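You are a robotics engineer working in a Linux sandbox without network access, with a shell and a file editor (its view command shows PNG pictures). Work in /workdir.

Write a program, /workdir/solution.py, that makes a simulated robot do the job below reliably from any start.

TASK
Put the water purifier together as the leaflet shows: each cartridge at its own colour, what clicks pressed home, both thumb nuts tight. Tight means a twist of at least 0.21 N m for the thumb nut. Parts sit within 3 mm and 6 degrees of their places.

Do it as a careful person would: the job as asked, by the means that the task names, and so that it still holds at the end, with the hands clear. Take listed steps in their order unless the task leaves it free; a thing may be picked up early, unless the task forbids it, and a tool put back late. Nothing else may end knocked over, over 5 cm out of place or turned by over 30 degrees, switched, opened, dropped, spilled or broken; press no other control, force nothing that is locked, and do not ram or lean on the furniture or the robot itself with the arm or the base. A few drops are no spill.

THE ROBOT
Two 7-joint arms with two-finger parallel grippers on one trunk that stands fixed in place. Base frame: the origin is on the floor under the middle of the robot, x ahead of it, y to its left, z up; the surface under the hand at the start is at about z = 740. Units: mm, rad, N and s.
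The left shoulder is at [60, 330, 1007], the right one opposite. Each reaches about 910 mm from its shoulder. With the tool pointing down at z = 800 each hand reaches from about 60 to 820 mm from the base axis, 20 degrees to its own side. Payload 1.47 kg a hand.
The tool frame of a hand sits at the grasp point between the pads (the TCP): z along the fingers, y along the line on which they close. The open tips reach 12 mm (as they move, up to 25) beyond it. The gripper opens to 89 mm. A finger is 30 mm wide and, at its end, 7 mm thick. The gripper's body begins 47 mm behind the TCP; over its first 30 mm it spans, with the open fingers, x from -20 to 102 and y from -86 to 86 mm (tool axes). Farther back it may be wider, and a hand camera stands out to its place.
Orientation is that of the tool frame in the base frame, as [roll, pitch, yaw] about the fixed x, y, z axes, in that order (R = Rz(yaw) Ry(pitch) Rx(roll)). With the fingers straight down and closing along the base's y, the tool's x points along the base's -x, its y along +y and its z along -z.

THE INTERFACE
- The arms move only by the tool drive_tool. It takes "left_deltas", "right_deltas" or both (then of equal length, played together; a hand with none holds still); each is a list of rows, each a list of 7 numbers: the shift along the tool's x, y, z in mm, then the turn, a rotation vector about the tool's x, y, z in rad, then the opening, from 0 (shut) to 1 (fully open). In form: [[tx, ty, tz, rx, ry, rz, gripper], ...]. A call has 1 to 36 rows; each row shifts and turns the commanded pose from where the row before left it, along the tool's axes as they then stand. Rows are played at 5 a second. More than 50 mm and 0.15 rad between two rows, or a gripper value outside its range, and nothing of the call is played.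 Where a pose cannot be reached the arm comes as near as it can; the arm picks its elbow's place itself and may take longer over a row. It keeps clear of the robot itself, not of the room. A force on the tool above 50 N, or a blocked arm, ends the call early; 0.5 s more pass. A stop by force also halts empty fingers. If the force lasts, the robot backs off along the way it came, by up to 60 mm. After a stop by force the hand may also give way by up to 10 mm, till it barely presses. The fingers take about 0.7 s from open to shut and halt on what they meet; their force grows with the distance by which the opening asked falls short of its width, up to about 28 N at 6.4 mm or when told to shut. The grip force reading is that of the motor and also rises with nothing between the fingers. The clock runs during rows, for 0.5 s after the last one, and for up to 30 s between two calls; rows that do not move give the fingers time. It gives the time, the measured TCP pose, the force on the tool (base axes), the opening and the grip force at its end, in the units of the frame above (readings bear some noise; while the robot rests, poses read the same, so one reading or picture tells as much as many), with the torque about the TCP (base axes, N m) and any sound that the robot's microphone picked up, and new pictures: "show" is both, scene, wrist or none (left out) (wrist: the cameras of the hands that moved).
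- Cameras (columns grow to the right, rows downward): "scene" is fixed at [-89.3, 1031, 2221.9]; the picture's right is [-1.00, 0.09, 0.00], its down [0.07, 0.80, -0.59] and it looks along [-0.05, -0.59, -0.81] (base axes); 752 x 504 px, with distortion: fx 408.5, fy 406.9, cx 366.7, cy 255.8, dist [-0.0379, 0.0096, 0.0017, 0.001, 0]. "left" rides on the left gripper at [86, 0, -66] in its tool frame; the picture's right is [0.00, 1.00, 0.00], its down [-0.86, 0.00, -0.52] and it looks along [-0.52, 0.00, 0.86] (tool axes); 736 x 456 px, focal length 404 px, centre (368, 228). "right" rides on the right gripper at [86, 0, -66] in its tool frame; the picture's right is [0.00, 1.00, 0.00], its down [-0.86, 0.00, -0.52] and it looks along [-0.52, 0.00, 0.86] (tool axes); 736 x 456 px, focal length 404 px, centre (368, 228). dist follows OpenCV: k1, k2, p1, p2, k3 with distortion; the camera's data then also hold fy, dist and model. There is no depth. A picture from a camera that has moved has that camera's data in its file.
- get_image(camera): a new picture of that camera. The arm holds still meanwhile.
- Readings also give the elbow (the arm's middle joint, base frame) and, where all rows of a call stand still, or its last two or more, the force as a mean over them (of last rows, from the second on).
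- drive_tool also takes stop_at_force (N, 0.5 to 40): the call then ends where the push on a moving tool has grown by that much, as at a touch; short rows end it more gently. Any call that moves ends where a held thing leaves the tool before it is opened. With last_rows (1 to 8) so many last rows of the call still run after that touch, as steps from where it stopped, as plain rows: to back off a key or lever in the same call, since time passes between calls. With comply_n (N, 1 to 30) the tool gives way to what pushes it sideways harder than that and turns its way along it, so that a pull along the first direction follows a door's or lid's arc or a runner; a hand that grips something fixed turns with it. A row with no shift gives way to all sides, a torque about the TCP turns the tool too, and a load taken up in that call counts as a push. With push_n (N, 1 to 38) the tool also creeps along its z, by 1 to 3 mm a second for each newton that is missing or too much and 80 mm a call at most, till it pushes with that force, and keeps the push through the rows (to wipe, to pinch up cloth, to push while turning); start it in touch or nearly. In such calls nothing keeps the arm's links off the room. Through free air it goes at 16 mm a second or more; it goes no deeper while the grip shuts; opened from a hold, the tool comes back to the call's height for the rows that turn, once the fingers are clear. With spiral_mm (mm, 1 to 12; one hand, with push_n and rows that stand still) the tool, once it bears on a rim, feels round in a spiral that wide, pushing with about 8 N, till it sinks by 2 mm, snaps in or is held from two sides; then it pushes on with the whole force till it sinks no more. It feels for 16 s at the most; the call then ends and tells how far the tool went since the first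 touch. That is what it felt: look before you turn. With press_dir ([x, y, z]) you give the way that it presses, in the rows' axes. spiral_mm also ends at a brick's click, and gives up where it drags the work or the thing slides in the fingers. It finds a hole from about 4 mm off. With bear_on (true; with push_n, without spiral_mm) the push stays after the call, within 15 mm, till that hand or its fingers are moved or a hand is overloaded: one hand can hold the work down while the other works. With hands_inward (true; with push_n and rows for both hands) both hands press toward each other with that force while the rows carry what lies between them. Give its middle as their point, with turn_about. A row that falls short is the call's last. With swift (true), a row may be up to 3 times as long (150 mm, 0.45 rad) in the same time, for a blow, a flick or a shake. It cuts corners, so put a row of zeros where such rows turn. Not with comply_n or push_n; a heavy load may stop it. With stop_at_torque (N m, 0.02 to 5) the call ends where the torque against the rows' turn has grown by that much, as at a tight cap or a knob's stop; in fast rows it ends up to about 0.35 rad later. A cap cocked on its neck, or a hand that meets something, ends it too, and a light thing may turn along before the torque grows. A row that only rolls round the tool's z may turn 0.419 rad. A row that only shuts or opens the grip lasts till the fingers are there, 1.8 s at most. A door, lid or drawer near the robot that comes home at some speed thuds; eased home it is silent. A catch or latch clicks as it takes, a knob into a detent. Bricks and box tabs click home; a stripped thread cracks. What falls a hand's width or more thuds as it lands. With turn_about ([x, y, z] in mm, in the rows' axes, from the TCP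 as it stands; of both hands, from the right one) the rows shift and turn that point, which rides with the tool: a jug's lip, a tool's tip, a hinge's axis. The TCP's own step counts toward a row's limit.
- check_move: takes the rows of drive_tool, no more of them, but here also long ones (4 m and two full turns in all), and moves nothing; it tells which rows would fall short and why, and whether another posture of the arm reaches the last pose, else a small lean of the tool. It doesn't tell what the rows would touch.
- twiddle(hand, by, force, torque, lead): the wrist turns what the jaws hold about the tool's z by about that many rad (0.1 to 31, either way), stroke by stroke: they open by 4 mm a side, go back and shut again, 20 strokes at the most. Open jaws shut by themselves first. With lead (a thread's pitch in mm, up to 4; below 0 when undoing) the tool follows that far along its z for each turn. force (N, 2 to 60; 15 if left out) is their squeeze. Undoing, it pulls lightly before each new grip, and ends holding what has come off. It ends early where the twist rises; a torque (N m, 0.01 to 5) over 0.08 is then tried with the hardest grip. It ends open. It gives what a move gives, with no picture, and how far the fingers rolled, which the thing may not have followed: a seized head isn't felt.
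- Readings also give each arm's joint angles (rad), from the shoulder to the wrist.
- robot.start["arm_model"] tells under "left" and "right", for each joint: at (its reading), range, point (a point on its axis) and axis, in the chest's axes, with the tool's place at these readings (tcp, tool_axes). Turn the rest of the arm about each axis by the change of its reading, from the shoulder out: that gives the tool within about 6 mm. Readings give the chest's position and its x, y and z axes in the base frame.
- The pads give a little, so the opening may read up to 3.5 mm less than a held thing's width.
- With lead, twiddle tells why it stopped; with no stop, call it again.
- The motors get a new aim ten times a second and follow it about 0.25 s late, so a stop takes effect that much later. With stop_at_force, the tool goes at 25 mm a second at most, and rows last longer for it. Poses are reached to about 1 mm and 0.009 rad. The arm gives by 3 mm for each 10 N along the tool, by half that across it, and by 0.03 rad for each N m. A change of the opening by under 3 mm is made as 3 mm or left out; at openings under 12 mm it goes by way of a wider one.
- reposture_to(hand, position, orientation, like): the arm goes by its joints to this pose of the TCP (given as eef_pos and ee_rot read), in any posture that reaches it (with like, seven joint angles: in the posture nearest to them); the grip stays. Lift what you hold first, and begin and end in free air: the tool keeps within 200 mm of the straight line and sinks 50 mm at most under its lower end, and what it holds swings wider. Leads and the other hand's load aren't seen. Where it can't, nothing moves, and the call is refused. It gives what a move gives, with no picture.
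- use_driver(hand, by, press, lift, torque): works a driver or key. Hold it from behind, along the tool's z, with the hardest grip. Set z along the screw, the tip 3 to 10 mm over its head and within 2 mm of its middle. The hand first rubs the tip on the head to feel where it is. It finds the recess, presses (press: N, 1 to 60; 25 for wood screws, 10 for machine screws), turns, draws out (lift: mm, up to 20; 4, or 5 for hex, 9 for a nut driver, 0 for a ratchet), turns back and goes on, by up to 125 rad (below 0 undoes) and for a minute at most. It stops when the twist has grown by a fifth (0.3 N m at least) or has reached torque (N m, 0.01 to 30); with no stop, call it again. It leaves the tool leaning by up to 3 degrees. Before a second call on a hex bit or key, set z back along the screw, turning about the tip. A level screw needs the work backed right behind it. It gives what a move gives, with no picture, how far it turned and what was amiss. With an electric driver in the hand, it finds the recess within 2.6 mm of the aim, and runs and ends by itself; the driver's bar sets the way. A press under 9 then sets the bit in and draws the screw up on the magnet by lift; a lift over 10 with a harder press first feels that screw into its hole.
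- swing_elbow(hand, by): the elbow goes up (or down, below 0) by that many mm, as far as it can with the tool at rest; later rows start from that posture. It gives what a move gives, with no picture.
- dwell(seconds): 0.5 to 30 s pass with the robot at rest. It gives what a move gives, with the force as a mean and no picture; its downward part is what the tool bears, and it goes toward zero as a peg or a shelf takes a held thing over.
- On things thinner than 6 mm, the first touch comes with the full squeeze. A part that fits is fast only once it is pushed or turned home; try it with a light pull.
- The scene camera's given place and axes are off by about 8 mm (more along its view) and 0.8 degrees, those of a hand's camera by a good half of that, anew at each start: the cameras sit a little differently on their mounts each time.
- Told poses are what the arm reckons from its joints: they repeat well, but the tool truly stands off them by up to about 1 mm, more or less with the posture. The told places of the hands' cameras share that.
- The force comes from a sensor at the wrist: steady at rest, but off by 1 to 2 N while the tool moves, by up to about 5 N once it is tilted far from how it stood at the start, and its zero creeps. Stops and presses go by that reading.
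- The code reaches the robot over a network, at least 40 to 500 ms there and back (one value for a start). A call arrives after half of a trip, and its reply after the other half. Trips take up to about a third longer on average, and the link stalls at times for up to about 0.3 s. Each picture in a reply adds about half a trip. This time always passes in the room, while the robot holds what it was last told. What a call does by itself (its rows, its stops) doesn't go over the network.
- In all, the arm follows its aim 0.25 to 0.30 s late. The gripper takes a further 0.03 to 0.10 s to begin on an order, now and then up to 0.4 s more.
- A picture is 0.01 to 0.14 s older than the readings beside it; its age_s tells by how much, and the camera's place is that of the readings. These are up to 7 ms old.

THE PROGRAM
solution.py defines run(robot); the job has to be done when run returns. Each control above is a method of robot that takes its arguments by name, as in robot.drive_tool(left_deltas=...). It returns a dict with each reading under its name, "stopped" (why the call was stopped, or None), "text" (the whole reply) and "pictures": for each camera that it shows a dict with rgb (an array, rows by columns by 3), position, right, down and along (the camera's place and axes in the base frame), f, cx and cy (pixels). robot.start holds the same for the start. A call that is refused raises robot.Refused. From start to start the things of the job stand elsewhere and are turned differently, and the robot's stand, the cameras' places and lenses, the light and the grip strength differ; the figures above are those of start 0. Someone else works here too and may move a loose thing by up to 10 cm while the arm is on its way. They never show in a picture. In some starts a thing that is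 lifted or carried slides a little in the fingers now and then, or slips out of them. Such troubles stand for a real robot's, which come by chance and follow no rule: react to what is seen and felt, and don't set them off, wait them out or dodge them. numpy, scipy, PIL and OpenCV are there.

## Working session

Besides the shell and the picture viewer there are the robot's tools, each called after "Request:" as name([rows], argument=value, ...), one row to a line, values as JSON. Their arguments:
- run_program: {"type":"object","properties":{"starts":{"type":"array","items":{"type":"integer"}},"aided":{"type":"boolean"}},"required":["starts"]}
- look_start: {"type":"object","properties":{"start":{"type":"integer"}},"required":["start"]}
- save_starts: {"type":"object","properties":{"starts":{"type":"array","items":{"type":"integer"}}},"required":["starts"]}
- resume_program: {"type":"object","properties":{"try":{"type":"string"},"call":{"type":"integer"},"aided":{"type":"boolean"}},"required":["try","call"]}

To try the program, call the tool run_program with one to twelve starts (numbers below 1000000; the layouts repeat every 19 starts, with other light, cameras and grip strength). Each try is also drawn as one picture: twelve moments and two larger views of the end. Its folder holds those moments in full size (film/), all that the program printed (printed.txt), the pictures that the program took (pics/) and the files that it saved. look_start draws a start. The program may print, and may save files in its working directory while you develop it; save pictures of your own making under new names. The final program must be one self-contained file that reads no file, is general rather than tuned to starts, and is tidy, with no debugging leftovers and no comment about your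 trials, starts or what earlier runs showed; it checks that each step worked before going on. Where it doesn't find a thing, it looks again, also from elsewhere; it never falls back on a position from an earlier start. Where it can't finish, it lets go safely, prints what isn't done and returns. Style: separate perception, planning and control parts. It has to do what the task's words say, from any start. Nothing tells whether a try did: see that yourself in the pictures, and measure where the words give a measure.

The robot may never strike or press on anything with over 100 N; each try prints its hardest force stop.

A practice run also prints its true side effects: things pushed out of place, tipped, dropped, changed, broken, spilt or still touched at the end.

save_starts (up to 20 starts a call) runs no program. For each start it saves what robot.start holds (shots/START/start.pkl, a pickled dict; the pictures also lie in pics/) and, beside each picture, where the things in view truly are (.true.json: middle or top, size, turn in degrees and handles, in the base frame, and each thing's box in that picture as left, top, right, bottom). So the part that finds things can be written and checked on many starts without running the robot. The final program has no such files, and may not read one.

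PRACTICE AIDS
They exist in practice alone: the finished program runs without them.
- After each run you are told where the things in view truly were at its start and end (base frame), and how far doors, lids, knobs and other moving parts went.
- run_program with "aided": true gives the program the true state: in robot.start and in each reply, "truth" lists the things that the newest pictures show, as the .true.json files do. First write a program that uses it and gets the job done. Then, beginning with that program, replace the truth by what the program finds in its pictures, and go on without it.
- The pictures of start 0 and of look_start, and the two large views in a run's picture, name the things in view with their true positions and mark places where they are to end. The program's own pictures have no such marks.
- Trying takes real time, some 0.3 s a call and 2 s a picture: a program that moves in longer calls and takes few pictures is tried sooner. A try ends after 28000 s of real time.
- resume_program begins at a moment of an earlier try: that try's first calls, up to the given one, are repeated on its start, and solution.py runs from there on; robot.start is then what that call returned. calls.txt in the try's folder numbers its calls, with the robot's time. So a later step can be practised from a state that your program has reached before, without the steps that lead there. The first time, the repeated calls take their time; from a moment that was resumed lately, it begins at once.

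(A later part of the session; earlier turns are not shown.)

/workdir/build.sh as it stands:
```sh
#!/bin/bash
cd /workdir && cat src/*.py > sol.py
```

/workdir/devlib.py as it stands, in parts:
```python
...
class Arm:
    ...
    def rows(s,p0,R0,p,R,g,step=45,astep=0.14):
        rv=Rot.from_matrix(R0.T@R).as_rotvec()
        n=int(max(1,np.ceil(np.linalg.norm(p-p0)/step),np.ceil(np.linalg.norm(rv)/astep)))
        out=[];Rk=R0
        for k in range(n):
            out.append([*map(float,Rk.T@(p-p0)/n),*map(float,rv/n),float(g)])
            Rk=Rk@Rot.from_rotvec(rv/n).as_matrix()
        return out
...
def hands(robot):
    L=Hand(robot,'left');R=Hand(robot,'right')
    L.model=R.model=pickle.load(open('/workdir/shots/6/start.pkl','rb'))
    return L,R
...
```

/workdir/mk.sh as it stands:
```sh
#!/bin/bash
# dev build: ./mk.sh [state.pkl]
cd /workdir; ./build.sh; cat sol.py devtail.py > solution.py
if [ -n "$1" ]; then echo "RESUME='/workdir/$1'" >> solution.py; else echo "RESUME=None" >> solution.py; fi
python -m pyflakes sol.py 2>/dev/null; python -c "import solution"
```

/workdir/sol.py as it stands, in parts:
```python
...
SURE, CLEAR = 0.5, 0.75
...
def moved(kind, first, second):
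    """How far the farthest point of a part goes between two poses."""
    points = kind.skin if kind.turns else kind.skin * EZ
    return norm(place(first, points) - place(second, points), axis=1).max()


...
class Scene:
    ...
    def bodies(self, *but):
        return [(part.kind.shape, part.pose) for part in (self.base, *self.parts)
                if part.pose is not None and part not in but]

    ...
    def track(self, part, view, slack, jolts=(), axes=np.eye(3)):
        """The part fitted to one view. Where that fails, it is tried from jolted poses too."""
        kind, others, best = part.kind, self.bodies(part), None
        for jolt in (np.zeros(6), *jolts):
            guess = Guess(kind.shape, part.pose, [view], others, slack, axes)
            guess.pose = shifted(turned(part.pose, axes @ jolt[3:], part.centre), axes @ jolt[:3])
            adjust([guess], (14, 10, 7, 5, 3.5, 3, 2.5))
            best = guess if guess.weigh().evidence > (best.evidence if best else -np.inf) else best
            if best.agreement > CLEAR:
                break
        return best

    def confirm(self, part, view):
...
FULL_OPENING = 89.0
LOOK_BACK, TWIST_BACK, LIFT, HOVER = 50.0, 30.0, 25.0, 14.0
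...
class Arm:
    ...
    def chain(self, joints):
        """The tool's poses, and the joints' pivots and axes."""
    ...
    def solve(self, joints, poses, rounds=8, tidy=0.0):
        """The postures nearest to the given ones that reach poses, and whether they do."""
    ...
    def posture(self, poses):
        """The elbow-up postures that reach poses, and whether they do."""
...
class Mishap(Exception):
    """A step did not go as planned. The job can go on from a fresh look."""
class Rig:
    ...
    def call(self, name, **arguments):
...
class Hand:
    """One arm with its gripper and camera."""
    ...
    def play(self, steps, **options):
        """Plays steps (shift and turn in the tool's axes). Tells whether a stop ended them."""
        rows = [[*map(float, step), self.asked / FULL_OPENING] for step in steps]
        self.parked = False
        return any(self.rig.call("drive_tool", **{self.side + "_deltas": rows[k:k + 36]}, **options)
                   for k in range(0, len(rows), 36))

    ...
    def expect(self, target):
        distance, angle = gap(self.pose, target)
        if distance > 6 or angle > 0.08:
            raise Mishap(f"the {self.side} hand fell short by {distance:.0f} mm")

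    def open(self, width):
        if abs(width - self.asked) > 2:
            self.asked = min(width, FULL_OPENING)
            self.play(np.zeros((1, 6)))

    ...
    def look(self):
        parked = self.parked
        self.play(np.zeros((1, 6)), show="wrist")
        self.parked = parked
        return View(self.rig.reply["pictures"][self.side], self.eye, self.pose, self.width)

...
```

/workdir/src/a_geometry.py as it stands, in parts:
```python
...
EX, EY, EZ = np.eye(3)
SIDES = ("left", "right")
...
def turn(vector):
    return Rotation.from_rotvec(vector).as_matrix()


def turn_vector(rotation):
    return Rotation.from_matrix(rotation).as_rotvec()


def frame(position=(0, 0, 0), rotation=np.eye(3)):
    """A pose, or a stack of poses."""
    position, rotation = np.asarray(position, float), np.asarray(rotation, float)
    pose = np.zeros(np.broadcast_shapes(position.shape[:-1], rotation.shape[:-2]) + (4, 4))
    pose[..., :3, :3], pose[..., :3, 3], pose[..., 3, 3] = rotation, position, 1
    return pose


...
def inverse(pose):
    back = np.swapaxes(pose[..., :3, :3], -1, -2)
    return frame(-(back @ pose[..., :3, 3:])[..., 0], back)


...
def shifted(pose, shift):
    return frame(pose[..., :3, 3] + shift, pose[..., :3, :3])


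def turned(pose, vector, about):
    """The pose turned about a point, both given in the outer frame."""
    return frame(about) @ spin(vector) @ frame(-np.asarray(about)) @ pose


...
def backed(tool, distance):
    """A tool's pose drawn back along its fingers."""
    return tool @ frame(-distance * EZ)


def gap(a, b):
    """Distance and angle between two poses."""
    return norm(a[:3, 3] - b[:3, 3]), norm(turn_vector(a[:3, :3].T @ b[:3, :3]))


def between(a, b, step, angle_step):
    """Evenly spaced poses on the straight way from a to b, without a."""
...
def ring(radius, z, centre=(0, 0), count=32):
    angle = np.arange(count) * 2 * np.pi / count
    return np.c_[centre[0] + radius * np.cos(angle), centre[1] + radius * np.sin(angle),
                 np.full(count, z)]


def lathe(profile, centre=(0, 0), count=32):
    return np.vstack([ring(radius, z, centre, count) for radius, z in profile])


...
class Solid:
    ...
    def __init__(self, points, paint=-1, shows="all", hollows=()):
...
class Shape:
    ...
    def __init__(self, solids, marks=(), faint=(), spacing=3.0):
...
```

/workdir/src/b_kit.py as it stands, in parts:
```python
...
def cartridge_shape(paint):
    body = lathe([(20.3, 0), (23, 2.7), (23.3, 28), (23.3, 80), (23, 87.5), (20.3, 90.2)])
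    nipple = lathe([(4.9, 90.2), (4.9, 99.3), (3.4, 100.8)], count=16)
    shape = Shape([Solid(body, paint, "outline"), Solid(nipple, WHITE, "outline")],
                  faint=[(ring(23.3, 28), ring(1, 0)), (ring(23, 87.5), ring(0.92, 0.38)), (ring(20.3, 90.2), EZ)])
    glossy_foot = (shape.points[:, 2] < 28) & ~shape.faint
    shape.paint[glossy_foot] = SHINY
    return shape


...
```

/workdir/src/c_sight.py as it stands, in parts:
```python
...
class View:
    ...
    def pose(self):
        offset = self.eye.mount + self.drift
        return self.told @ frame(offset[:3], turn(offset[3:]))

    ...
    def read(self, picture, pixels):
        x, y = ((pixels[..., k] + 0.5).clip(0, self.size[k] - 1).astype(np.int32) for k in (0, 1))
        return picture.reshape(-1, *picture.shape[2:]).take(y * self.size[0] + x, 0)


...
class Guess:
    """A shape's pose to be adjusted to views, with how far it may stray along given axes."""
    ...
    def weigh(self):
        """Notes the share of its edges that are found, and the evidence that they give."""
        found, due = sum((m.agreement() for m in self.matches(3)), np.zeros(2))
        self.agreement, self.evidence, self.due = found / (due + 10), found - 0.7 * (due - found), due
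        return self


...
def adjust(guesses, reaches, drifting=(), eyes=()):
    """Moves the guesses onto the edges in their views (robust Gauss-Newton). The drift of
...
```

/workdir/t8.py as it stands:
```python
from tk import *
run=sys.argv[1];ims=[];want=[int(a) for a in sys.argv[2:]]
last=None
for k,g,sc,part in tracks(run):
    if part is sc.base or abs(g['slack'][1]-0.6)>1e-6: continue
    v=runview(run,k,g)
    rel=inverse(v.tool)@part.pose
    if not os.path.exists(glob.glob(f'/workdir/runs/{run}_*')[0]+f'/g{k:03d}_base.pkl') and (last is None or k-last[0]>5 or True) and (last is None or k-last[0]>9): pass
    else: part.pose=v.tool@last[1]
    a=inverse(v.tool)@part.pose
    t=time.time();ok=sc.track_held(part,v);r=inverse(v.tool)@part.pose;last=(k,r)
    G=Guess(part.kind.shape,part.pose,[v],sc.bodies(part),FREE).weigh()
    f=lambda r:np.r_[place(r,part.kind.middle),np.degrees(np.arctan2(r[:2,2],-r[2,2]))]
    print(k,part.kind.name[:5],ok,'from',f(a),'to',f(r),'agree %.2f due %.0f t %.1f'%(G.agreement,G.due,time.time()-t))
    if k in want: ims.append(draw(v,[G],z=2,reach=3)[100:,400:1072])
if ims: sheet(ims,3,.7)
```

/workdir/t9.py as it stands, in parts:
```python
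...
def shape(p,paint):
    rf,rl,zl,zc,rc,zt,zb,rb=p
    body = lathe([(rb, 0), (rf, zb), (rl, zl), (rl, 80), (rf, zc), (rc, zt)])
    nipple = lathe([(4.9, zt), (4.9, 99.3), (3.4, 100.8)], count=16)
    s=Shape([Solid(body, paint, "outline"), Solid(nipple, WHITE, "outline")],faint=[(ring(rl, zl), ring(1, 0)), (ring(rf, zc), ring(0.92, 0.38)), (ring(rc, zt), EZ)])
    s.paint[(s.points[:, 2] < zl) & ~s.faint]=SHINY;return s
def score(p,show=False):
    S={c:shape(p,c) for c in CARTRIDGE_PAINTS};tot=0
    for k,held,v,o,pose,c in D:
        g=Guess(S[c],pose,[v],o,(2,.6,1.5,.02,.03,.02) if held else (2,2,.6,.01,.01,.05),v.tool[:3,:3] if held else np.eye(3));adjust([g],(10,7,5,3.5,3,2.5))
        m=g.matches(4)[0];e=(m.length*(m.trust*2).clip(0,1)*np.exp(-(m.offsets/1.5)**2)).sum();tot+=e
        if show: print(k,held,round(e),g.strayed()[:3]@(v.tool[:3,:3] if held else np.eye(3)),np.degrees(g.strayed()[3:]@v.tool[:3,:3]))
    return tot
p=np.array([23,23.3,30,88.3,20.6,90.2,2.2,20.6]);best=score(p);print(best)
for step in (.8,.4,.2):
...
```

View /workdir/v/a.png

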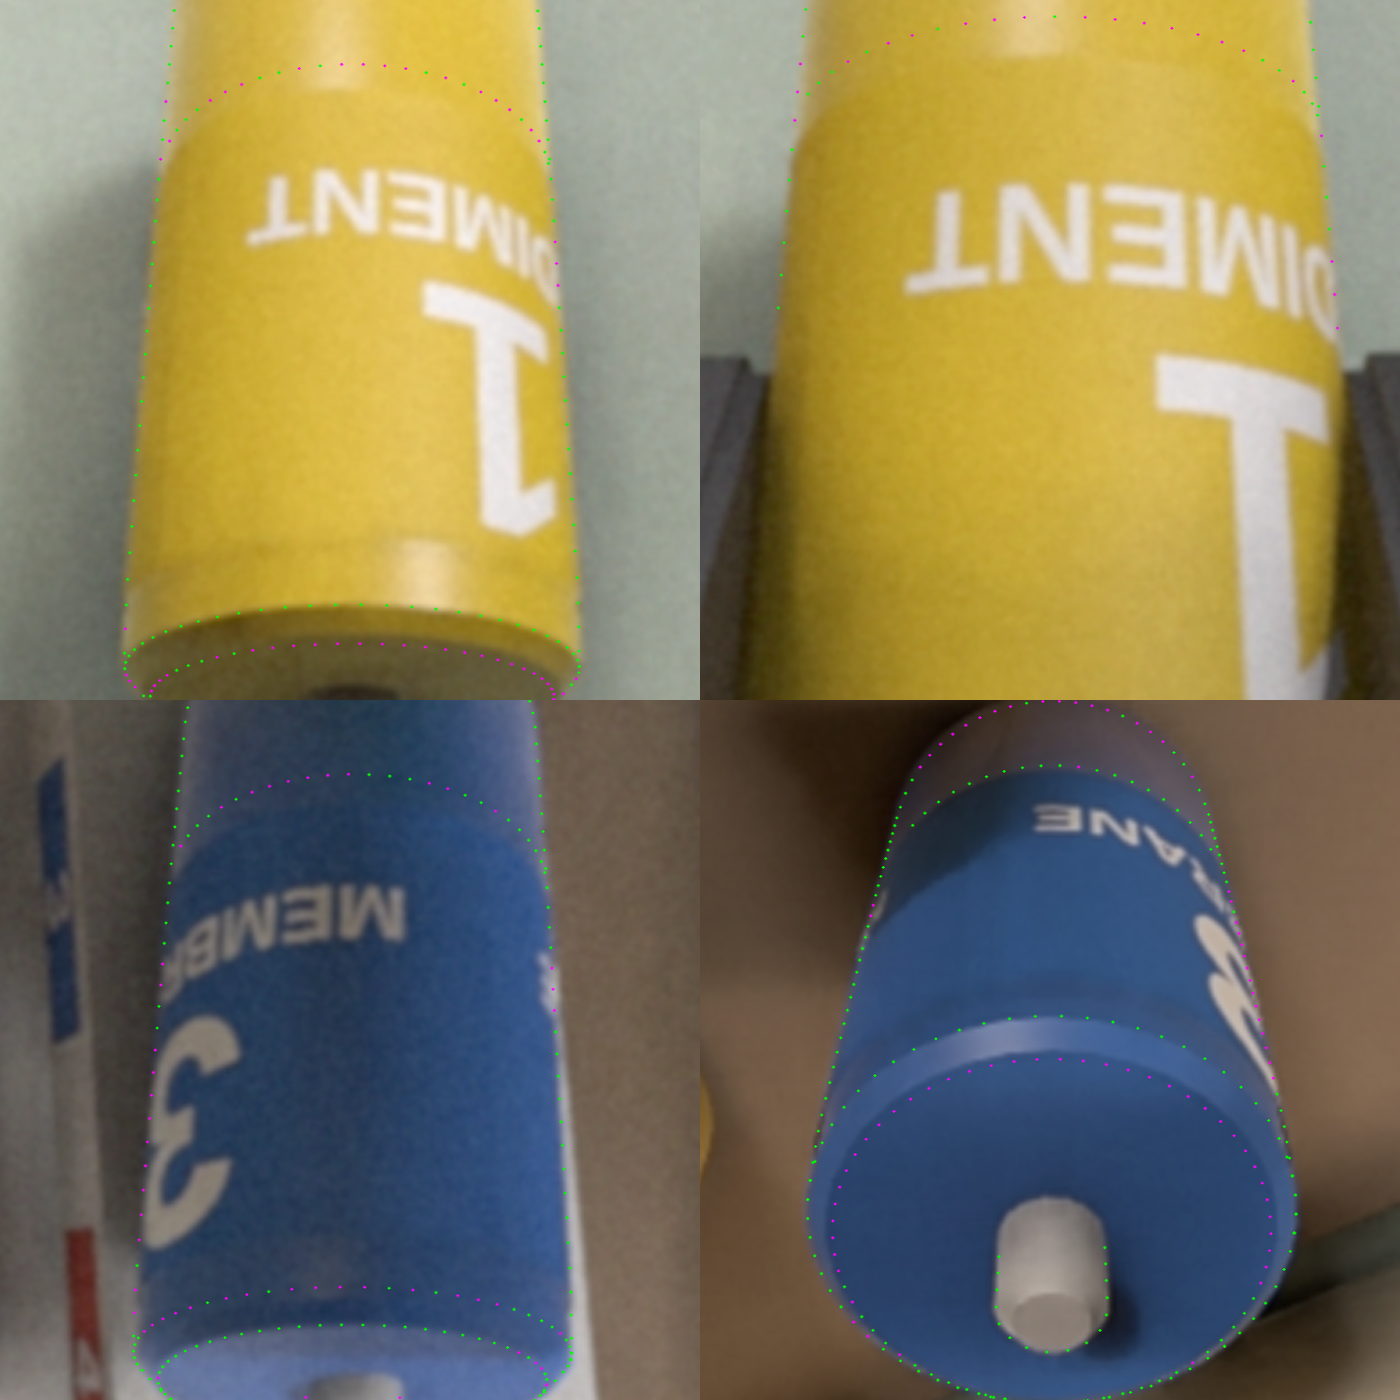

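```bash
cd /workdir && python - <<'E'
s=open('t9.py').read()
s=s[:s.index('p=np.array([23,')].replace('(2,2,.6,.01,.01,.05)','(2,2,.4,.01,.01,.05)')+'''
for p in ([23,23.1,31,88,21,90,2,21],[23,23.1,32,88,21,90,2,21],[23,23.1,33,88,21,90,2,21],[23,23.1,32,88.5,21,90.5,2,21],[23,23.1,32,89,21,91,2,21],[23,23.1,32,88.5,21,90.5,3,20],[23,23.1,32,88.5,21,90.5,4,19],[23,23.1,32,88.5,20.8,90.5,4,20],[22.9,23,32,88.5,21,90.5,4,20.5],[22.9,23,32,88.5,21,90.5,5,20]):
    print(p,round(score(p)),flush=True)
score([23,23.1,32,88.5,21,90.5,3,20],True)
'''
open('t9.py','w').write(s)
E
OMP_NUM_THREADS=1 timeout 550 python t9.py
```

```text
[23, 23.1, 31, 88, 21, 90, 2, 21] 31352
[23, 23.1, 32, 88, 21, 90, 2, 21] 30475
[23, 23.1, 33, 88, 21, 90, 2, 21] 29363
[23, 23.1, 32, 88.5, 21, 90.5, 2, 21] 30143
[23, 23.1, 32, 89, 21, 91, 2, 21] 29580
[23, 23.1, 32, 88.5, 21, 90.5, 3, 20] 31114
[23, 23.1, 32, 88.5, 21, 90.5, 4, 19] 31795
[23, 23.1, 32, 88.5, 20.8, 90.5, 4, 20] 31182
[22.9, 23, 32, 88.5, 21, 90.5, 4, 20.5] 31476
[22.9, 23, 32, 88.5, 21, 90.5, 5, 20] 31627
30 False 1272 [ 0.09 -0.53  0.01] [ 0.09 -0.04 -0.94]
34 True 914 [1.06 0.1  0.31] [0.18 0.82 0.07]
66 False 1128 [-0.28  0.13  0.02] [ 0.09 -0.07  0.75]
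70 True 911 [-0.08 -0.21  1.2 ] [-0.19  0.45 -0.3 ]
86 False 1231 [-0.69 -0.37  0.13] [-0.03 -0.04  1.43]
90 True 1022 [0.9  0.2  0.48] [-0.34 -0.12  0.11]
110 False 1129 [ 0.25 -0.1   0.1 ] [ 0.06 -0.21  0.61]
114 True 839 [ 0.14 -0.14  1.04] [-0.46  0.02  0.1 ]
133 False 1202 [-0.1   0.31 -0.29] [-0.03  0.02  0.68]
155 False 1238 [-0.88 -1.78  0.43] [-0.18  2.05  1.39]
159 True 962 [0.36 0.31 0.24] [-0.31  0.74  0.35]
179 False 1230 [-0.41 -0.76 -0.01] [-0.01  0.01 -0.01]
183 True 947 [0.41 0.27 0.66] [-0.23  0.39  0.43]
203 False 1236 [-0.4  -0.16  0.08] [ 0.05 -0.07 -0.99]
207 True 917 [ 1.34  0.21 -0.03] [-0.55  1.    0.15]
233 False 1120 [-0.59 -1.21 -0.08] [ 2.1   0.89 -0.51]
251 False 1137 [ 1.15 -1.91  0.09] [1.94 3.07 1.2 ]
284 False 876 [-0.37 -0.99  0.  ] [-0.39  0.3  -1.26]
288 True 793 [0.64 0.04 0.57] [-0.05  0.7  -0.  ]
315 False 911 [-0.05 -0.37 -0.24] [ 0.17 -0.26  0.08]
319 True 755 [-0.35  0.17 -0.  ] [ 0.37  1.18 -0.01]
342 False 858 [0.67 0.31 0.32] [-0.06 -0.17  0.12]
362 False 1202 [-0.12 -0.1  -0.11] [ 0.03  0.03 -1.09]
366 True 891 [0.54 0.36 0.43] [0.03 0.44 0.07]
384 False 1184 [-0.09 -0.13 -0.25] [ 0.06 -0.02  0.52]
388 True 907 [0.81 0.13 0.31] [-0.26  0.88  0.17]
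401 False 1231 [ 0.02  0.11 -0.25] [-0.03  0.02  1.2 ]
405 True 929 [-0.04 -0.04  0.61] [-0.13  0.02  0.08]
429 False 1195 [-0.66 -0.3  -0.05] [0.02 0.11 0.78]
433 True 947 [0.32 0.22 0.28] [ 0.11 -0.12 -0.02]
```

```bash
cd /workdir && python - <<'E'
s=open('t9.py').read()
s=s[:s.index('for p in ([23,')]+'''
for p in ([23,23.1,31,88,21,90,4,19],[23,23.1,30.3,88,21,90,4,19],[23,23.1,31,88,21,90,5,19],[23,23.1,31,88,21,90,3,20],[23,23.1,31,88,21,90,6,19],[22.9,23,31,88,21,90,4,19],[23,23.1,31,88,20.8,90,4,19],[23,23.1,31,88.2,21,90.2,4,19]):
    print(p,round(score(p)),flush=True)
'''
open('t9.py','w').write(s)
E
OMP_NUM_THREADS=1 timeout 550 python t9.py
```

```text
[23, 23.1, 31, 88, 21, 90, 4, 19] 31784
[23, 23.1, 30.3, 88, 21, 90, 4, 19] 30808
[23, 23.1, 31, 88, 21, 90, 5, 19] 31148
[23, 23.1, 31, 88, 21, 90, 3, 20] 31905
[23, 23.1, 31, 88, 21, 90, 6, 19] 30169
[22.9, 23, 31, 88, 21, 90, 4, 19] 31487
[23, 23.1, 31, 88, 20.8, 90, 4, 19] 30894
[23, 23.1, 31, 88.2, 21, 90.2, 4, 19] 31447
```

```bash
cd /workdir && cat > ed.py <<'E'
def sub(f,a,b):
    f='/workdir/src/'+{'a':'a_geometry','b':'b_kit','c':'c_sight','d':'d_scene','e':'e_plan','f':'f_control'}[f]+'.py'
    s=open(f).read();assert s.count(a)==1,(f,a,s.count(a));open(f,'w').write(s.replace(a,b))
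E
python - <<'E'
from ed import sub
sub('b','''    body = lathe([(20.3, 0), (23, 2.7), (23.3, 28), (23.3, 80), (23, 87.5), (20.3, 90.2)])
    nipple = lathe([(4.9, 90.2), (4.9, 99.3), (3.4, 100.8)], count=16)''','''    body = lathe([(19.5, 0), (23, 3.5), (23.1, 31), (23.1, 80), (23, 88), (21, 90)])
    nipple = lathe([(4.9, 90), (4.9, 99.3), (3.4, 100.8)], count=16)''')
sub('b','''[(ring(23.3, 28), ring(1, 0)), (ring(23, 87.5), ring(0.92, 0.38)), (ring(20.3, 90.2), EZ)])
    glossy_foot = (shape.points[:, 2] < 28)''','''[(ring(23.1, 31), ring(1, 0)), (ring(23, 88), ring(0.92, 0.38)), (ring(21, 90), EZ)])
    glossy_foot = (shape.points[:, 2] < 31)''')
sub('d','''        kind, others, best = part.kind, self.bodies(part), None
        for jolt in (np.zeros(6), *jolts):
            guess = Guess(kind.shape, part.pose, [view], others, slack, axes)
            guess.pose = shifted(turned(part.pose, axes @ jolt[3:], part.centre), axes @ jolt[:3])
            adjust([guess], (14, 10, 7, 5, 3.5, 3, 2.5))
            best = guess if guess.weigh().evidence > (best.evidence if best else -np.inf) else best
            if best.agreement > CLEAR:
                break
        return best
''','''        others, best, most = self.bodies(part), None, -np.inf
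        starts = [(np.zeros(6), 7), (np.zeros(6), 14), *[(jolt, 14) for jolt in jolts]]
        for jolt, reach in starts:
            guess = Guess(part.kind.shape, part.pose, [view], others, slack, axes)
            guess.pose = shifted(turned(part.pose, axes @ jolt[3:], part.centre), axes @ jolt[:3])
            adjust([guess], [r for r in (14, 10, 7, 5, 3.5, 3, 2.5) if r <= reach])
            guess.weigh()
            merit = guess.evidence - 0.03 * guess.due * min(moved(part.kind, part.pose, guess.pose), 4)
            if merit > most:
                best, most = guess, merit
            if best.agreement > CLEAR + 0.05:
                break
        return best
''')
E
./build.sh; python t8.py 021
```

```text
34 blue  True from [-0.12  0.   34.58 -0.   -0.  ] to [ 1.    0.07 34.41 -0.85  0.2 ] agree 0.87 due 1151 t 0.0
38 blue  True from [ 1.    0.07 34.41 -0.85  0.2 ] to [ 0.67 -0.2  34.34 -0.73  0.14] agree 0.90 due 1120 t 0.0
40 blue  True from [ 0.67 -0.2  34.34 -0.73  0.14] to [ 0.47  0.06 34.09 -0.8   0.19] agree 0.90 due 1131 t 0.0
42 blue  True from [ 0.47  0.06 34.09 -0.8   0.19] to [ 0.63 -0.05 34.37 -0.81  0.15] agree 0.91 due 1111 t 0.0
49 blue  True from [ 0.63 -0.05 34.37 -0.81  0.15] to [ 1.99  0.17 30.96 -8.22 -0.78] agree 0.95 due 906 t 0.1
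70 green True from [ 0.85 -0.   34.18 -0.    0.  ] to [ 0.73 -0.2  34.91 -0.42 -0.18] agree 0.88 due 1128 t 0.0
74 green True from [ 0.73 -0.2  34.91 -0.42 -0.18] to [ 0.78  0.31 34.89 -0.4  -0.26] agree 0.93 due 1115 t 0.0
90 blue  True from [-0.08  0.   33.62  0.    0.  ] to [ 0.73  0.23 33.64  0.13 -0.34] agree 0.89 due 1251 t 0.0
93 blue  True from [ 0.73  0.23 33.64  0.13 -0.34] to [ 0.19  0.48 33.73 -0.01 -0.32] agree 0.85 due 1255 t 0.0
114 yello True from [-0.31 -0.   33.63  0.   -0.  ] to [-0.23 -0.11 34.29 -0.09 -0.44] agree 0.81 due 1161 t 0.0
118 yello True from [-0.23 -0.11 34.29 -0.09 -0.44] to [-0.28  0.19 33.99  0.02 -0.4 ] agree 0.81 due 932 t 0.0
137 yello True from [-0.78 -0.   34.71  0.   -0.  ] to [ 0.1   0.38 34.38 -0.36  0.42] agree 0.90 due 1242 t 0.0
140 yello True from [ 0.1   0.38 34.38 -0.36  0.42] to [ 0.1   0.04 35.72  0.31  0.02] agree 0.77 due 1007 t 0.4
159 blue  True from [-0.17 -0.   34.79 -0.   -0.  ] to [ 0.14  0.34 34.57 -0.69 -0.31] agree 0.87 due 1179 t 0.0
162 blue  True from [ 0.14  0.34 34.57 -0.69 -0.31] to [ 0.28  0.41 34.59 -0.73 -0.35] agree 0.83 due 1227 t 0.0
183 blue  True from [ 0.36 -0.   33.8   0.    0.  ] to [ 0.73  0.29 34.03 -0.4  -0.23] agree 0.84 due 1255 t 0.0
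186 blue  True from [ 0.73  0.29 34.03 -0.4  -0.23] to [ 0.63  0.19 34.44 -0.39 -0.12] agree 0.84 due 1232 t 0.0
207 blue  True from [ 0.83 -0.   34.04  0.   -0.  ] to [ 2.2   0.26 33.56 -1.02 -0.55] agree 0.86 due 1146 t 0.0
210 blue  True from [ 2.2   0.26 33.56 -1.02 -0.55] to [ 3.23  0.42 35.9   3.37 -0.37] agree 0.67 due 1369 t 0.4
212 blue  True from [ 3.23  0.42 35.9   3.37 -0.37] to [ 2.64  0.21 36.5  -0.54 -0.02] agree 0.87 due 1324 t 0.1
238 yello True from [ 0.11  0.   33.92 -0.   -0.  ] to [ 0.43 -0.04 33.95 -0.21 -0.14] agree 0.82 due 1221 t 0.0
255 yello True from [-0.49  0.   34.24  0.    0.  ] to [ 1.32  0.01 34.21 -2.73  0.13] agree 0.80 due 1188 t 0.0
258 yello True from [ 1.32  0.01 34.21 -2.73  0.13] to [ 0.86  0.27 34.05 -2.71  0.13] agree 0.77 due 1062 t 0.4
260 yello True from [ 0.86  0.27 34.05 -2.71  0.13] to [ 1.34  0.34 34.25 -2.79  0.05] agree 0.73 due 1094 t 0.4
267 yello True from [ 1.34  0.34 34.25 -2.79  0.05] to [  4.2    0.1   30.58 -14.82  -0.43] agree 0.84 due 619 t 0.2
288 blue  True from [-6.55  0.   35.55 10.    0.  ] to [-5.84  0.04 35.64  9.37 -0.05] agree 0.82 due 1069 t 0.0
292 blue  True from [-5.84  0.04 35.64  9.37 -0.05] to [-5.98 -0.29 35.35  9.64 -0.15] agree 0.81 due 1356 t 0.0
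294 blue  True from [-5.98 -0.29 35.35  9.64 -0.15] to [-5.94 -0.19 35.76  9.6  -0.09] agree 0.81 due 1261 t 0.0
319 yello True from [ 12.12  -0.    30.26 -32.    -0.  ] to [ 11.42   0.15  30.4  -34.61   0.4 ] agree 0.81 due 1087 t 0.0
323 yello True from [ 11.42   0.15  30.4  -34.61   0.4 ] to [ 13.44  -0.4   29.29 -34.32   0.52] agree 0.82 due 468 t 0.0
325 yello True from [ 13.44  -0.4   29.29 -34.32   0.52] to [ 13.11  -0.37  29.26 -34.39   0.45] agree 0.87 due 389 t 0.0
346 blue  True from [  4.51  -0.    34.68 -32.    -0.  ] to [  7.9    0.19  35.37 -24.15  -1.23] agree 0.70 due 1204 t 0.4
366 blue  True from [-0.26  0.   32.84  0.    0.  ] to [ 0.31  0.37 32.81 -0.5   0.03] agree 0.81 due 1215 t 0.0
369 blue  True from [ 0.31  0.37 32.81 -0.5   0.03] to [ 0.24  0.46 32.92 -0.46  0.05] agree 0.81 due 1228 t 0.0
388 blue  True from [-0.37 -0.   33.31 -0.   -0.  ] to [ 0.49  0.16 33.18 -0.92 -0.27] agree 0.79 due 1247 t 0.3
405 blue  True from [-0.24 -0.   34.08  0.   -0.  ] to [-0.37 -0.01 34.24  0.02 -0.15] agree 0.94 due 1079 t 0.0
408 blue  True from [-0.37 -0.01 34.24  0.02 -0.15] to [-0.08  0.33 34.29 -0.08 -0.12] agree 0.91 due 1119 t 0.0
410 blue  True from [-0.08  0.33 34.29 -0.08 -0.12] to [-0.18  0.34 34.16 -0.1  -0.1 ] agree 0.89 due 1129 t 0.0
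412 blue  True from [-0.18  0.34 34.16 -0.1  -0.1 ] to [ 0.21  0.14 34.58 -0.05 -0.1 ] agree 0.89 due 1118 t 0.0
433 blue  True from [ 0.19 -0.   34.5   0.   -0.  ] to [ 0.4   0.21 34.35  0.12  0.11] agree 0.83 due 1211 t 0.0
436 blue  True from [ 0.4   0.21 34.35  0.12  0.11] to [ 0.17 -0.02 34.69  0.21  0.03] agree 0.88 due 1005 t 0.0
```

```bash
cd /workdir && python - <<'E'
from ed import sub
sub('f','''        self.asked, self.parked = FULL_OPENING, False
''','''        self.asked, self.aim, self.parked = FULL_OPENING, None, False
''')
sub('f','''        rows = [[*map(float, step), self.asked / FULL_OPENING] for step in steps]
        self.parked = False
        return any(self.rig.call("drive_tool", **{self.side + "_deltas": rows[k:k + 36]}, **options)
                   for k in range(0, len(rows), 36))

    def glide(self, target, step=30.0, **options):
        """Goes straight to a pose. Tells whether a stop ended the move."""
        poses = np.concatenate([self.pose[None], between(self.pose, target, step, 0.12)])
        steps = inverse(poses[:-1]) @ poses[1:]
        return self.play(np.c_[steps[:, :3, 3], turn_vector(steps[:, :3, :3])], **options)

    def swing(self, target, posture):
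        """Goes by the joints to a pose in free air."""
        self.parked = False
        self.rig.call("reposture_to", hand=self.side, position=target[:3, 3].tolist(), like=posture.tolist(),
                      orientation=Rotation.from_matrix(target[:3, :3]).as_euler("xyz").tolist())
        self.expect(target)
''','''        rows = [[*map(float, step), self.asked / FULL_OPENING] for step in steps]
        aim, self.aim, self.parked = self.commanded, None, False
        stopped = any(self.rig.call("drive_tool", **{self.side + "_deltas": rows[k:k + 36]}, **options)
                      for k in range(0, len(rows), 36))
        if not stopped and "push_n" not in options:
            self.aim = functools.reduce(np.matmul, frame(steps[:, :3], turn(steps[:, 3:])), aim)
            if steps.any():
                self.aim = shifted(self.aim, 0.3 * (self.pose - self.aim)[:3, 3])
        return stopped

    def follow(self, poses, **options):
        poses = np.concatenate([self.commanded[None], poses])
        steps = inverse(poses[:-1]) @ poses[1:]
        return self.play(np.c_[steps[:, :3, 3], turn_vector(steps[:, :3, :3])], **options)

    def glide(self, target, step=30.0, **options):
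        """Goes straight to a pose. Tells whether a stop ended the move."""
        return self.follow(between(self.commanded, target, step, 0.12), **options)

    def swing(self, target, posture):
        """Goes by the joints to a pose in free air, or else by rows along the same way."""
        self.aim, self.parked = None, False
        try:
            self.rig.call("reposture_to", hand=self.side, position=target[:3, 3].tolist(), like=posture.tolist(),
                          orientation=Rotation.from_matrix(target[:3, :3]).as_euler("xyz").tolist())
            self.aim = target
        except Refusal:
            way = [self.pose, *self.arm.chain(np.linspace(self.joints, posture, 12)[1:-1])[0], target]
            self.follow(np.concatenate([between(a, b, 30, 0.12) for a, b in zip(way, way[1:])]))
        self.expect(target)
''')
sub('f','''    @property
    def joints(self):''','''    @property
    def commanded(self):
        """The pose from which the next row starts. The arm lands a little off it each time."""
        known = self.aim is not None and max(np.divide(gap(self.aim, self.pose), (2.5, 0.03))) < 1
        return self.aim if known else self.pose

    @property
    def joints(self):''')
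sub('f','''class Rig:''','''class Refusal(Mishap):
    """The robot did not take a call; nothing has moved."""


class Rig:''')
sub('f','raise Mishap(f"the robot refused','raise Refusal(f"the robot refused')
sub('f','''    def __init__(self, rig, side, eye):
        self.rig, self.side, self.eye = rig, side, eye''','''    def __init__(self, rig, side, arm, eye):
        self.rig, self.side, self.arm, self.eye = rig, side, arm, eye''')
sub('f','Hand(self.rig, side, self.scene.eyes[side]) for side in SIDES}','Hand(self.rig, side, self.planner.arms[side], self.scene.eyes[side])\n                      for side in SIDES}')
sub('f','self.planner.arms[hand.side].posture(target[None])','hand.arm.posture(target[None])')
sub('f','self.planner.arms[hand.side].posture(tool[None])','hand.arm.posture(tool[None])')
sub('f','self.planner.arms[move.side].solve(','hand.arm.solve(')
sub('f','self.planner.arms[hand.side].solve(','hand.arm.solve(')
sub('f','hand, arm = self.hands[side], self.planner.arms[side]','hand = self.hands[side]')
sub('f','sense = np.sign(arm.axes[6] @ arm.tool[:3, 2])','sense = np.sign(hand.arm.axes[6] @ hand.arm.tool[:3, 2])')
sub('f','hand.play([np.array([0, 0, sink, 0, 0, angle]) / count] * count, **options)','hand.play(np.tile([0, 0, sink, 0, 0, angle], (count, 1)) / count, **options)')
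sub('f','''        for above in (6.5, 3):
            hand.glide(shifted(home, (slot.lead + above) * EZ), 10)
''','''        hand.glide(shifted(home, (slot.lead + 4) * EZ), 5)
''')
sub('f','hand.glide(shifted(hand.pose, -depth * EZ), 4, stop_at_force=force, comply_n=3)','hand.glide(shifted(hand.commanded, -depth * EZ), 4, stop_at_force=force, comply_n=3)')
sub('f','''        hand.glide(backed(hand.pose, LOOK_BACK), 15)
        return hand.look()''','''        hand.glide(backed(hand.commanded, LOOK_BACK), 15)
        return hand.look()''')
sub('f','if hand.glide(shifted(hand.pose, LIFT * EZ), 5, stop_at_force=12):\n            raise','if hand.glide(shifted(hand.commanded, LIFT * EZ), 5, stop_at_force=12):\n            raise')
E
./mk.sh
```

```text
(no output)
```

Request:
run_program(starts=[25])

```text
start 25: the program ran to its end; ended at 622 s after 316 calls; force stops 1, the hardest at 50 N; side effects: none; picture: runs/022_start25/film.png
truly, at the start (base frame, mm): clamp bar middle [755.0, 65.0, 764.0], turned -90.0 degrees; drip grid middle [524.0, -266.0, 759.0], turned 117.0 degrees; sediment cartridge middle [695.0, 385.0, 799.0], turned -90.0 degrees; carbon cartridge middle [605.0, 300.0, 799.0], turned -90.0 degrees; membrane cartridge middle [605.0, 385.0, 799.0], turned -90.0 degrees; mineral cartridge middle [694.0, 273.0, 772.0], turned -27.0 degrees; link piece middle [772.0, -308.0, 759.0], turned 146.0 degrees; link piece middle [712.0, -210.0, 759.0], turned -12.0 degrees; thumb nut middle [434.0, 231.0, 747.0], turned -161.0 degrees; thumb nut middle [539.0, 335.0, 756.0], turned 46.0 degrees; spout middle [605.0, -250.0, 800.0], turned -90.0 degrees; flow knob middle [666.0, -316.0, 760.0], turned -95.0 degrees; purifier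 base middle [609.0, 65.0, 823.0], turned -90.0 degrees; brown purifier board middle [655.0, 65.0, 751.0], turned -90.0 degrees
truly, at the end (base frame, mm): clamp bar middle [755.0, 65.0, 764.0], turned -90.0 degrees; drip grid middle [524.0, -266.0, 759.0], turned 117.0 degrees; sediment cartridge middle [506.0, 78.0, 814.0], turned -180.0 degrees; carbon cartridge middle [558.0, 40.0, 812.0], turned 133.0 degrees; membrane cartridge middle [606.0, 6.0, 812.0], turned 28.0 degrees; mineral cartridge middle [404.0, 117.0, 772.0], turned -116.0 degrees; link piece middle [772.0, -308.0, 759.0], turned 146.0 degrees; link piece middle [712.0, -210.0, 759.0], turned -12.0 degrees; thumb nut middle [434.0, 231.0, 747.0], turned -161.0 degrees; thumb nut middle [539.0, 335.0, 756.0], turned 46.0 degrees
Mishap: stopped in row 6 (right hand): the force on the tool passed its limit at 50 N (the readings are from after the stop); the 
Mishap: a finger met something on its way to the red cartridge
Mishap: the base is not where it was
Mishap: the base is not to be seen
Mishap: the base is not to be seen
Mishap: the base is not to be seen
Mishap: the base is not to be seen
Mishap: the base is not to be seen
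Mishap: the base is not to be seen
Mishap: the base is not to be seen
Mishap: the base is not to be seen
Mishap: the base is not to be seen cpu 72
```

View /workdir/runs/022_start25/film.png

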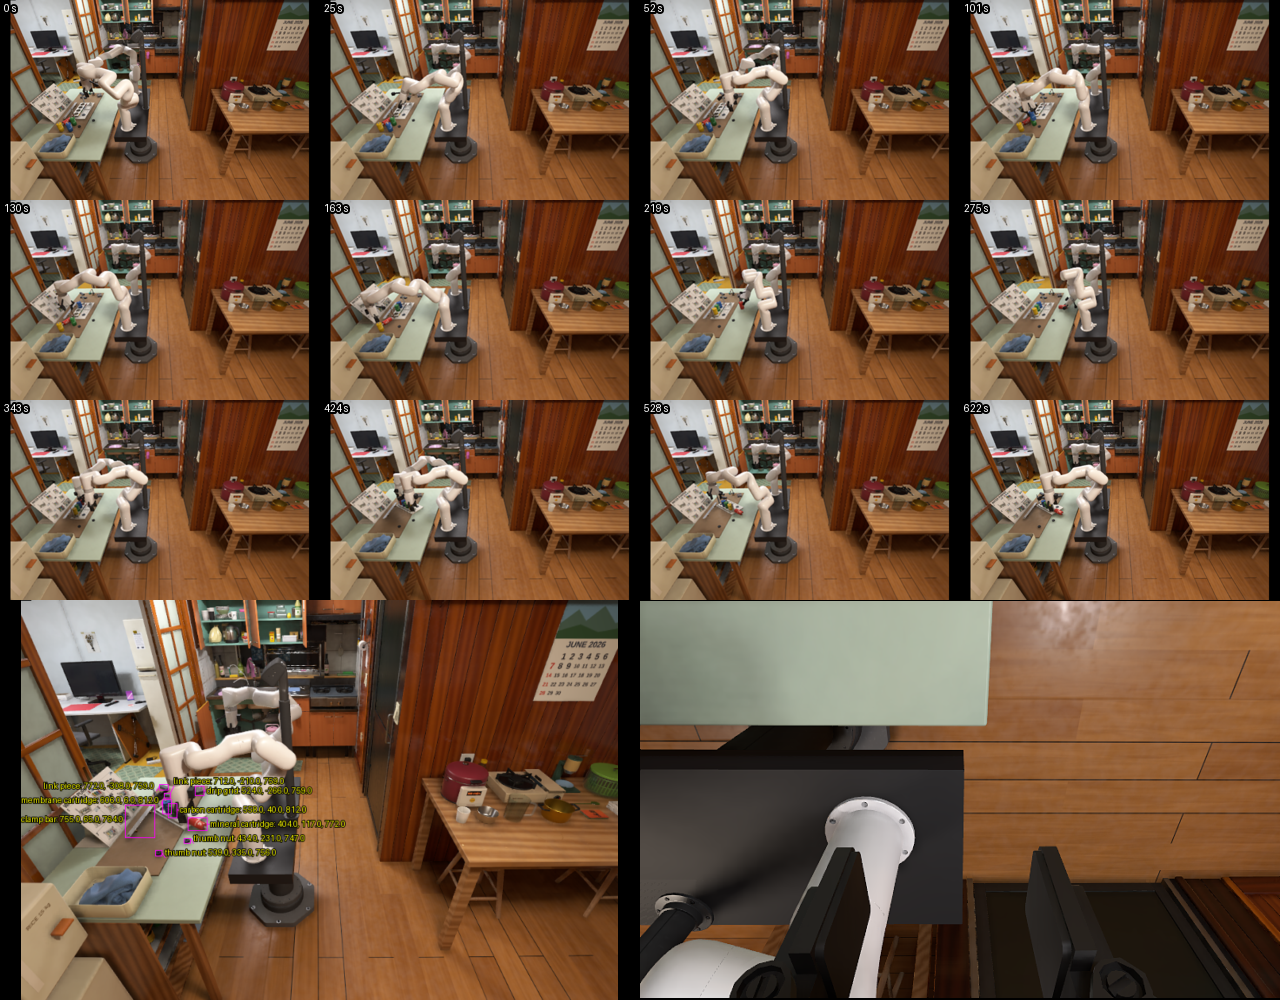

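```bash
cd /workdir && grep -n "^MOVE\|^Mishap\|^CHECK" runs/022_*/log.txt | cut -c1-170 | head -30; grep -n "passed its limit" runs/022_*/log.txt | cut -c1-100
```

```text
44:MOVE blue cartridge left goal cost 0.0+0.0+0.0 lean 0 0 from [605.15 384.81 799.3 ] to [645.16  34.6  760.91]
74:CHECK blue cartridge clicked True fitted True
75:MOVE green cartridge left goal cost 0.0+0.0+0.0 lean 0 0 from [605.17 299.71 799.39] to [645.1   94.37 761.11]
103:CHECK green cartridge clicked True fitted True
104:MOVE yellow cartridge left goal cost 0.0+0.0+0.0 lean 0 0 from [695.28 384.7  799.41] to [645.14 154.33 760.97]
132:CHECK yellow cartridge clicked True fitted True
133:MOVE red cartridge left stage cost 2.0+0.6+6.2 lean 35 58 from [694.42 272.29 771.88] to [400.    20.   739.89]
158:MOVE red cartridge right goal cost 0.0+0.0+0.0 lean 0 0 from [400.44  20.23 790.84] to [645.16 -25.41 761.42]
174:Mishap: stopped (right hand): the held thing left the tool; the commanded pose is now the measured one
189:MOVE red cartridge left stage cost 0.0+1.1+4.9 lean 45 45 from [390.78   8.58 763.01] to [400.    20.   739.89]
216:MOVE red cartridge right goal cost 0.0+0.0+0.0 lean 1 0 from [399.75  20.84 790.55] to [645.16 -25.41 761.42]
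247:CHECK red cartridge clicked True fitted False
248:MOVE red cartridge right goal cost 0.0+0.0+0.0 lean 2 2 from [645.59 -25.12 815.12] to [646.57 -23.83 764.75]
268:CHECK red cartridge clicked False fitted False
269:MOVE red cartridge right goal cost 0.0+0.0+0.0 lean 2 2 from [646.75 -25.57 815.39] to [646.27 -23.6  765.03]
278:MOVE red cartridge right goal cost 0.0+0.0+0.0 lean 4 4 from [647.06 -24.98 814.84] to [645.46 -22.13 764.54]
285:MOVE red cartridge right goal cost 0.0+0.0+0.0 lean 2 2 from [646.22 -25.29 815.58] to [646.56 -23.62 765.2 ]
302:CHECK red cartridge clicked False fitted False
303:MOVE red cartridge right goal cost 0.0+0.0+0.0 lean 3 3 from [647.6 -24.8 813. ] to [645.6  -26.59 762.67]
315:Mishap: stopped in row 6 (right hand): the force on the tool passed its limit at 50 N (the readings are from after the stop); the commanded pose is now the measured o
330:MOVE red cartridge right goal cost 0.0+0.0+0.0 lean 6 0 from [653.44 -35.23 815.5 ] to [645.77 -25.93 761.13]
338:Mishap: a finger met something on its way to the red cartridge
340:MOVE red cartridge right goal cost 0.0+0.0+0.0 lean 7 0 from [653.74 -35.64 815.45] to [645.77 -25.93 761.13]
359:Mishap: the base is not where it was
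383:Mishap: the base is not to be seen
396:Mishap: the base is not to be seen
409:Mishap: the base is not to be seen
422:Mishap: the base is not to be seen
435:Mishap: the base is not to be seen
448:Mishap: the base is not to be seen
314:  #205 t398.3 drive {'right_': '7x[-0.12, -0.17, 3.9, 0.0, 0.0, 0.0, 0.0]', 'stop_a': 34, 'compl
315:Mishap: stopped in row 6 (right hand): the force on the tool passed its limit at 50 N (the readi
```

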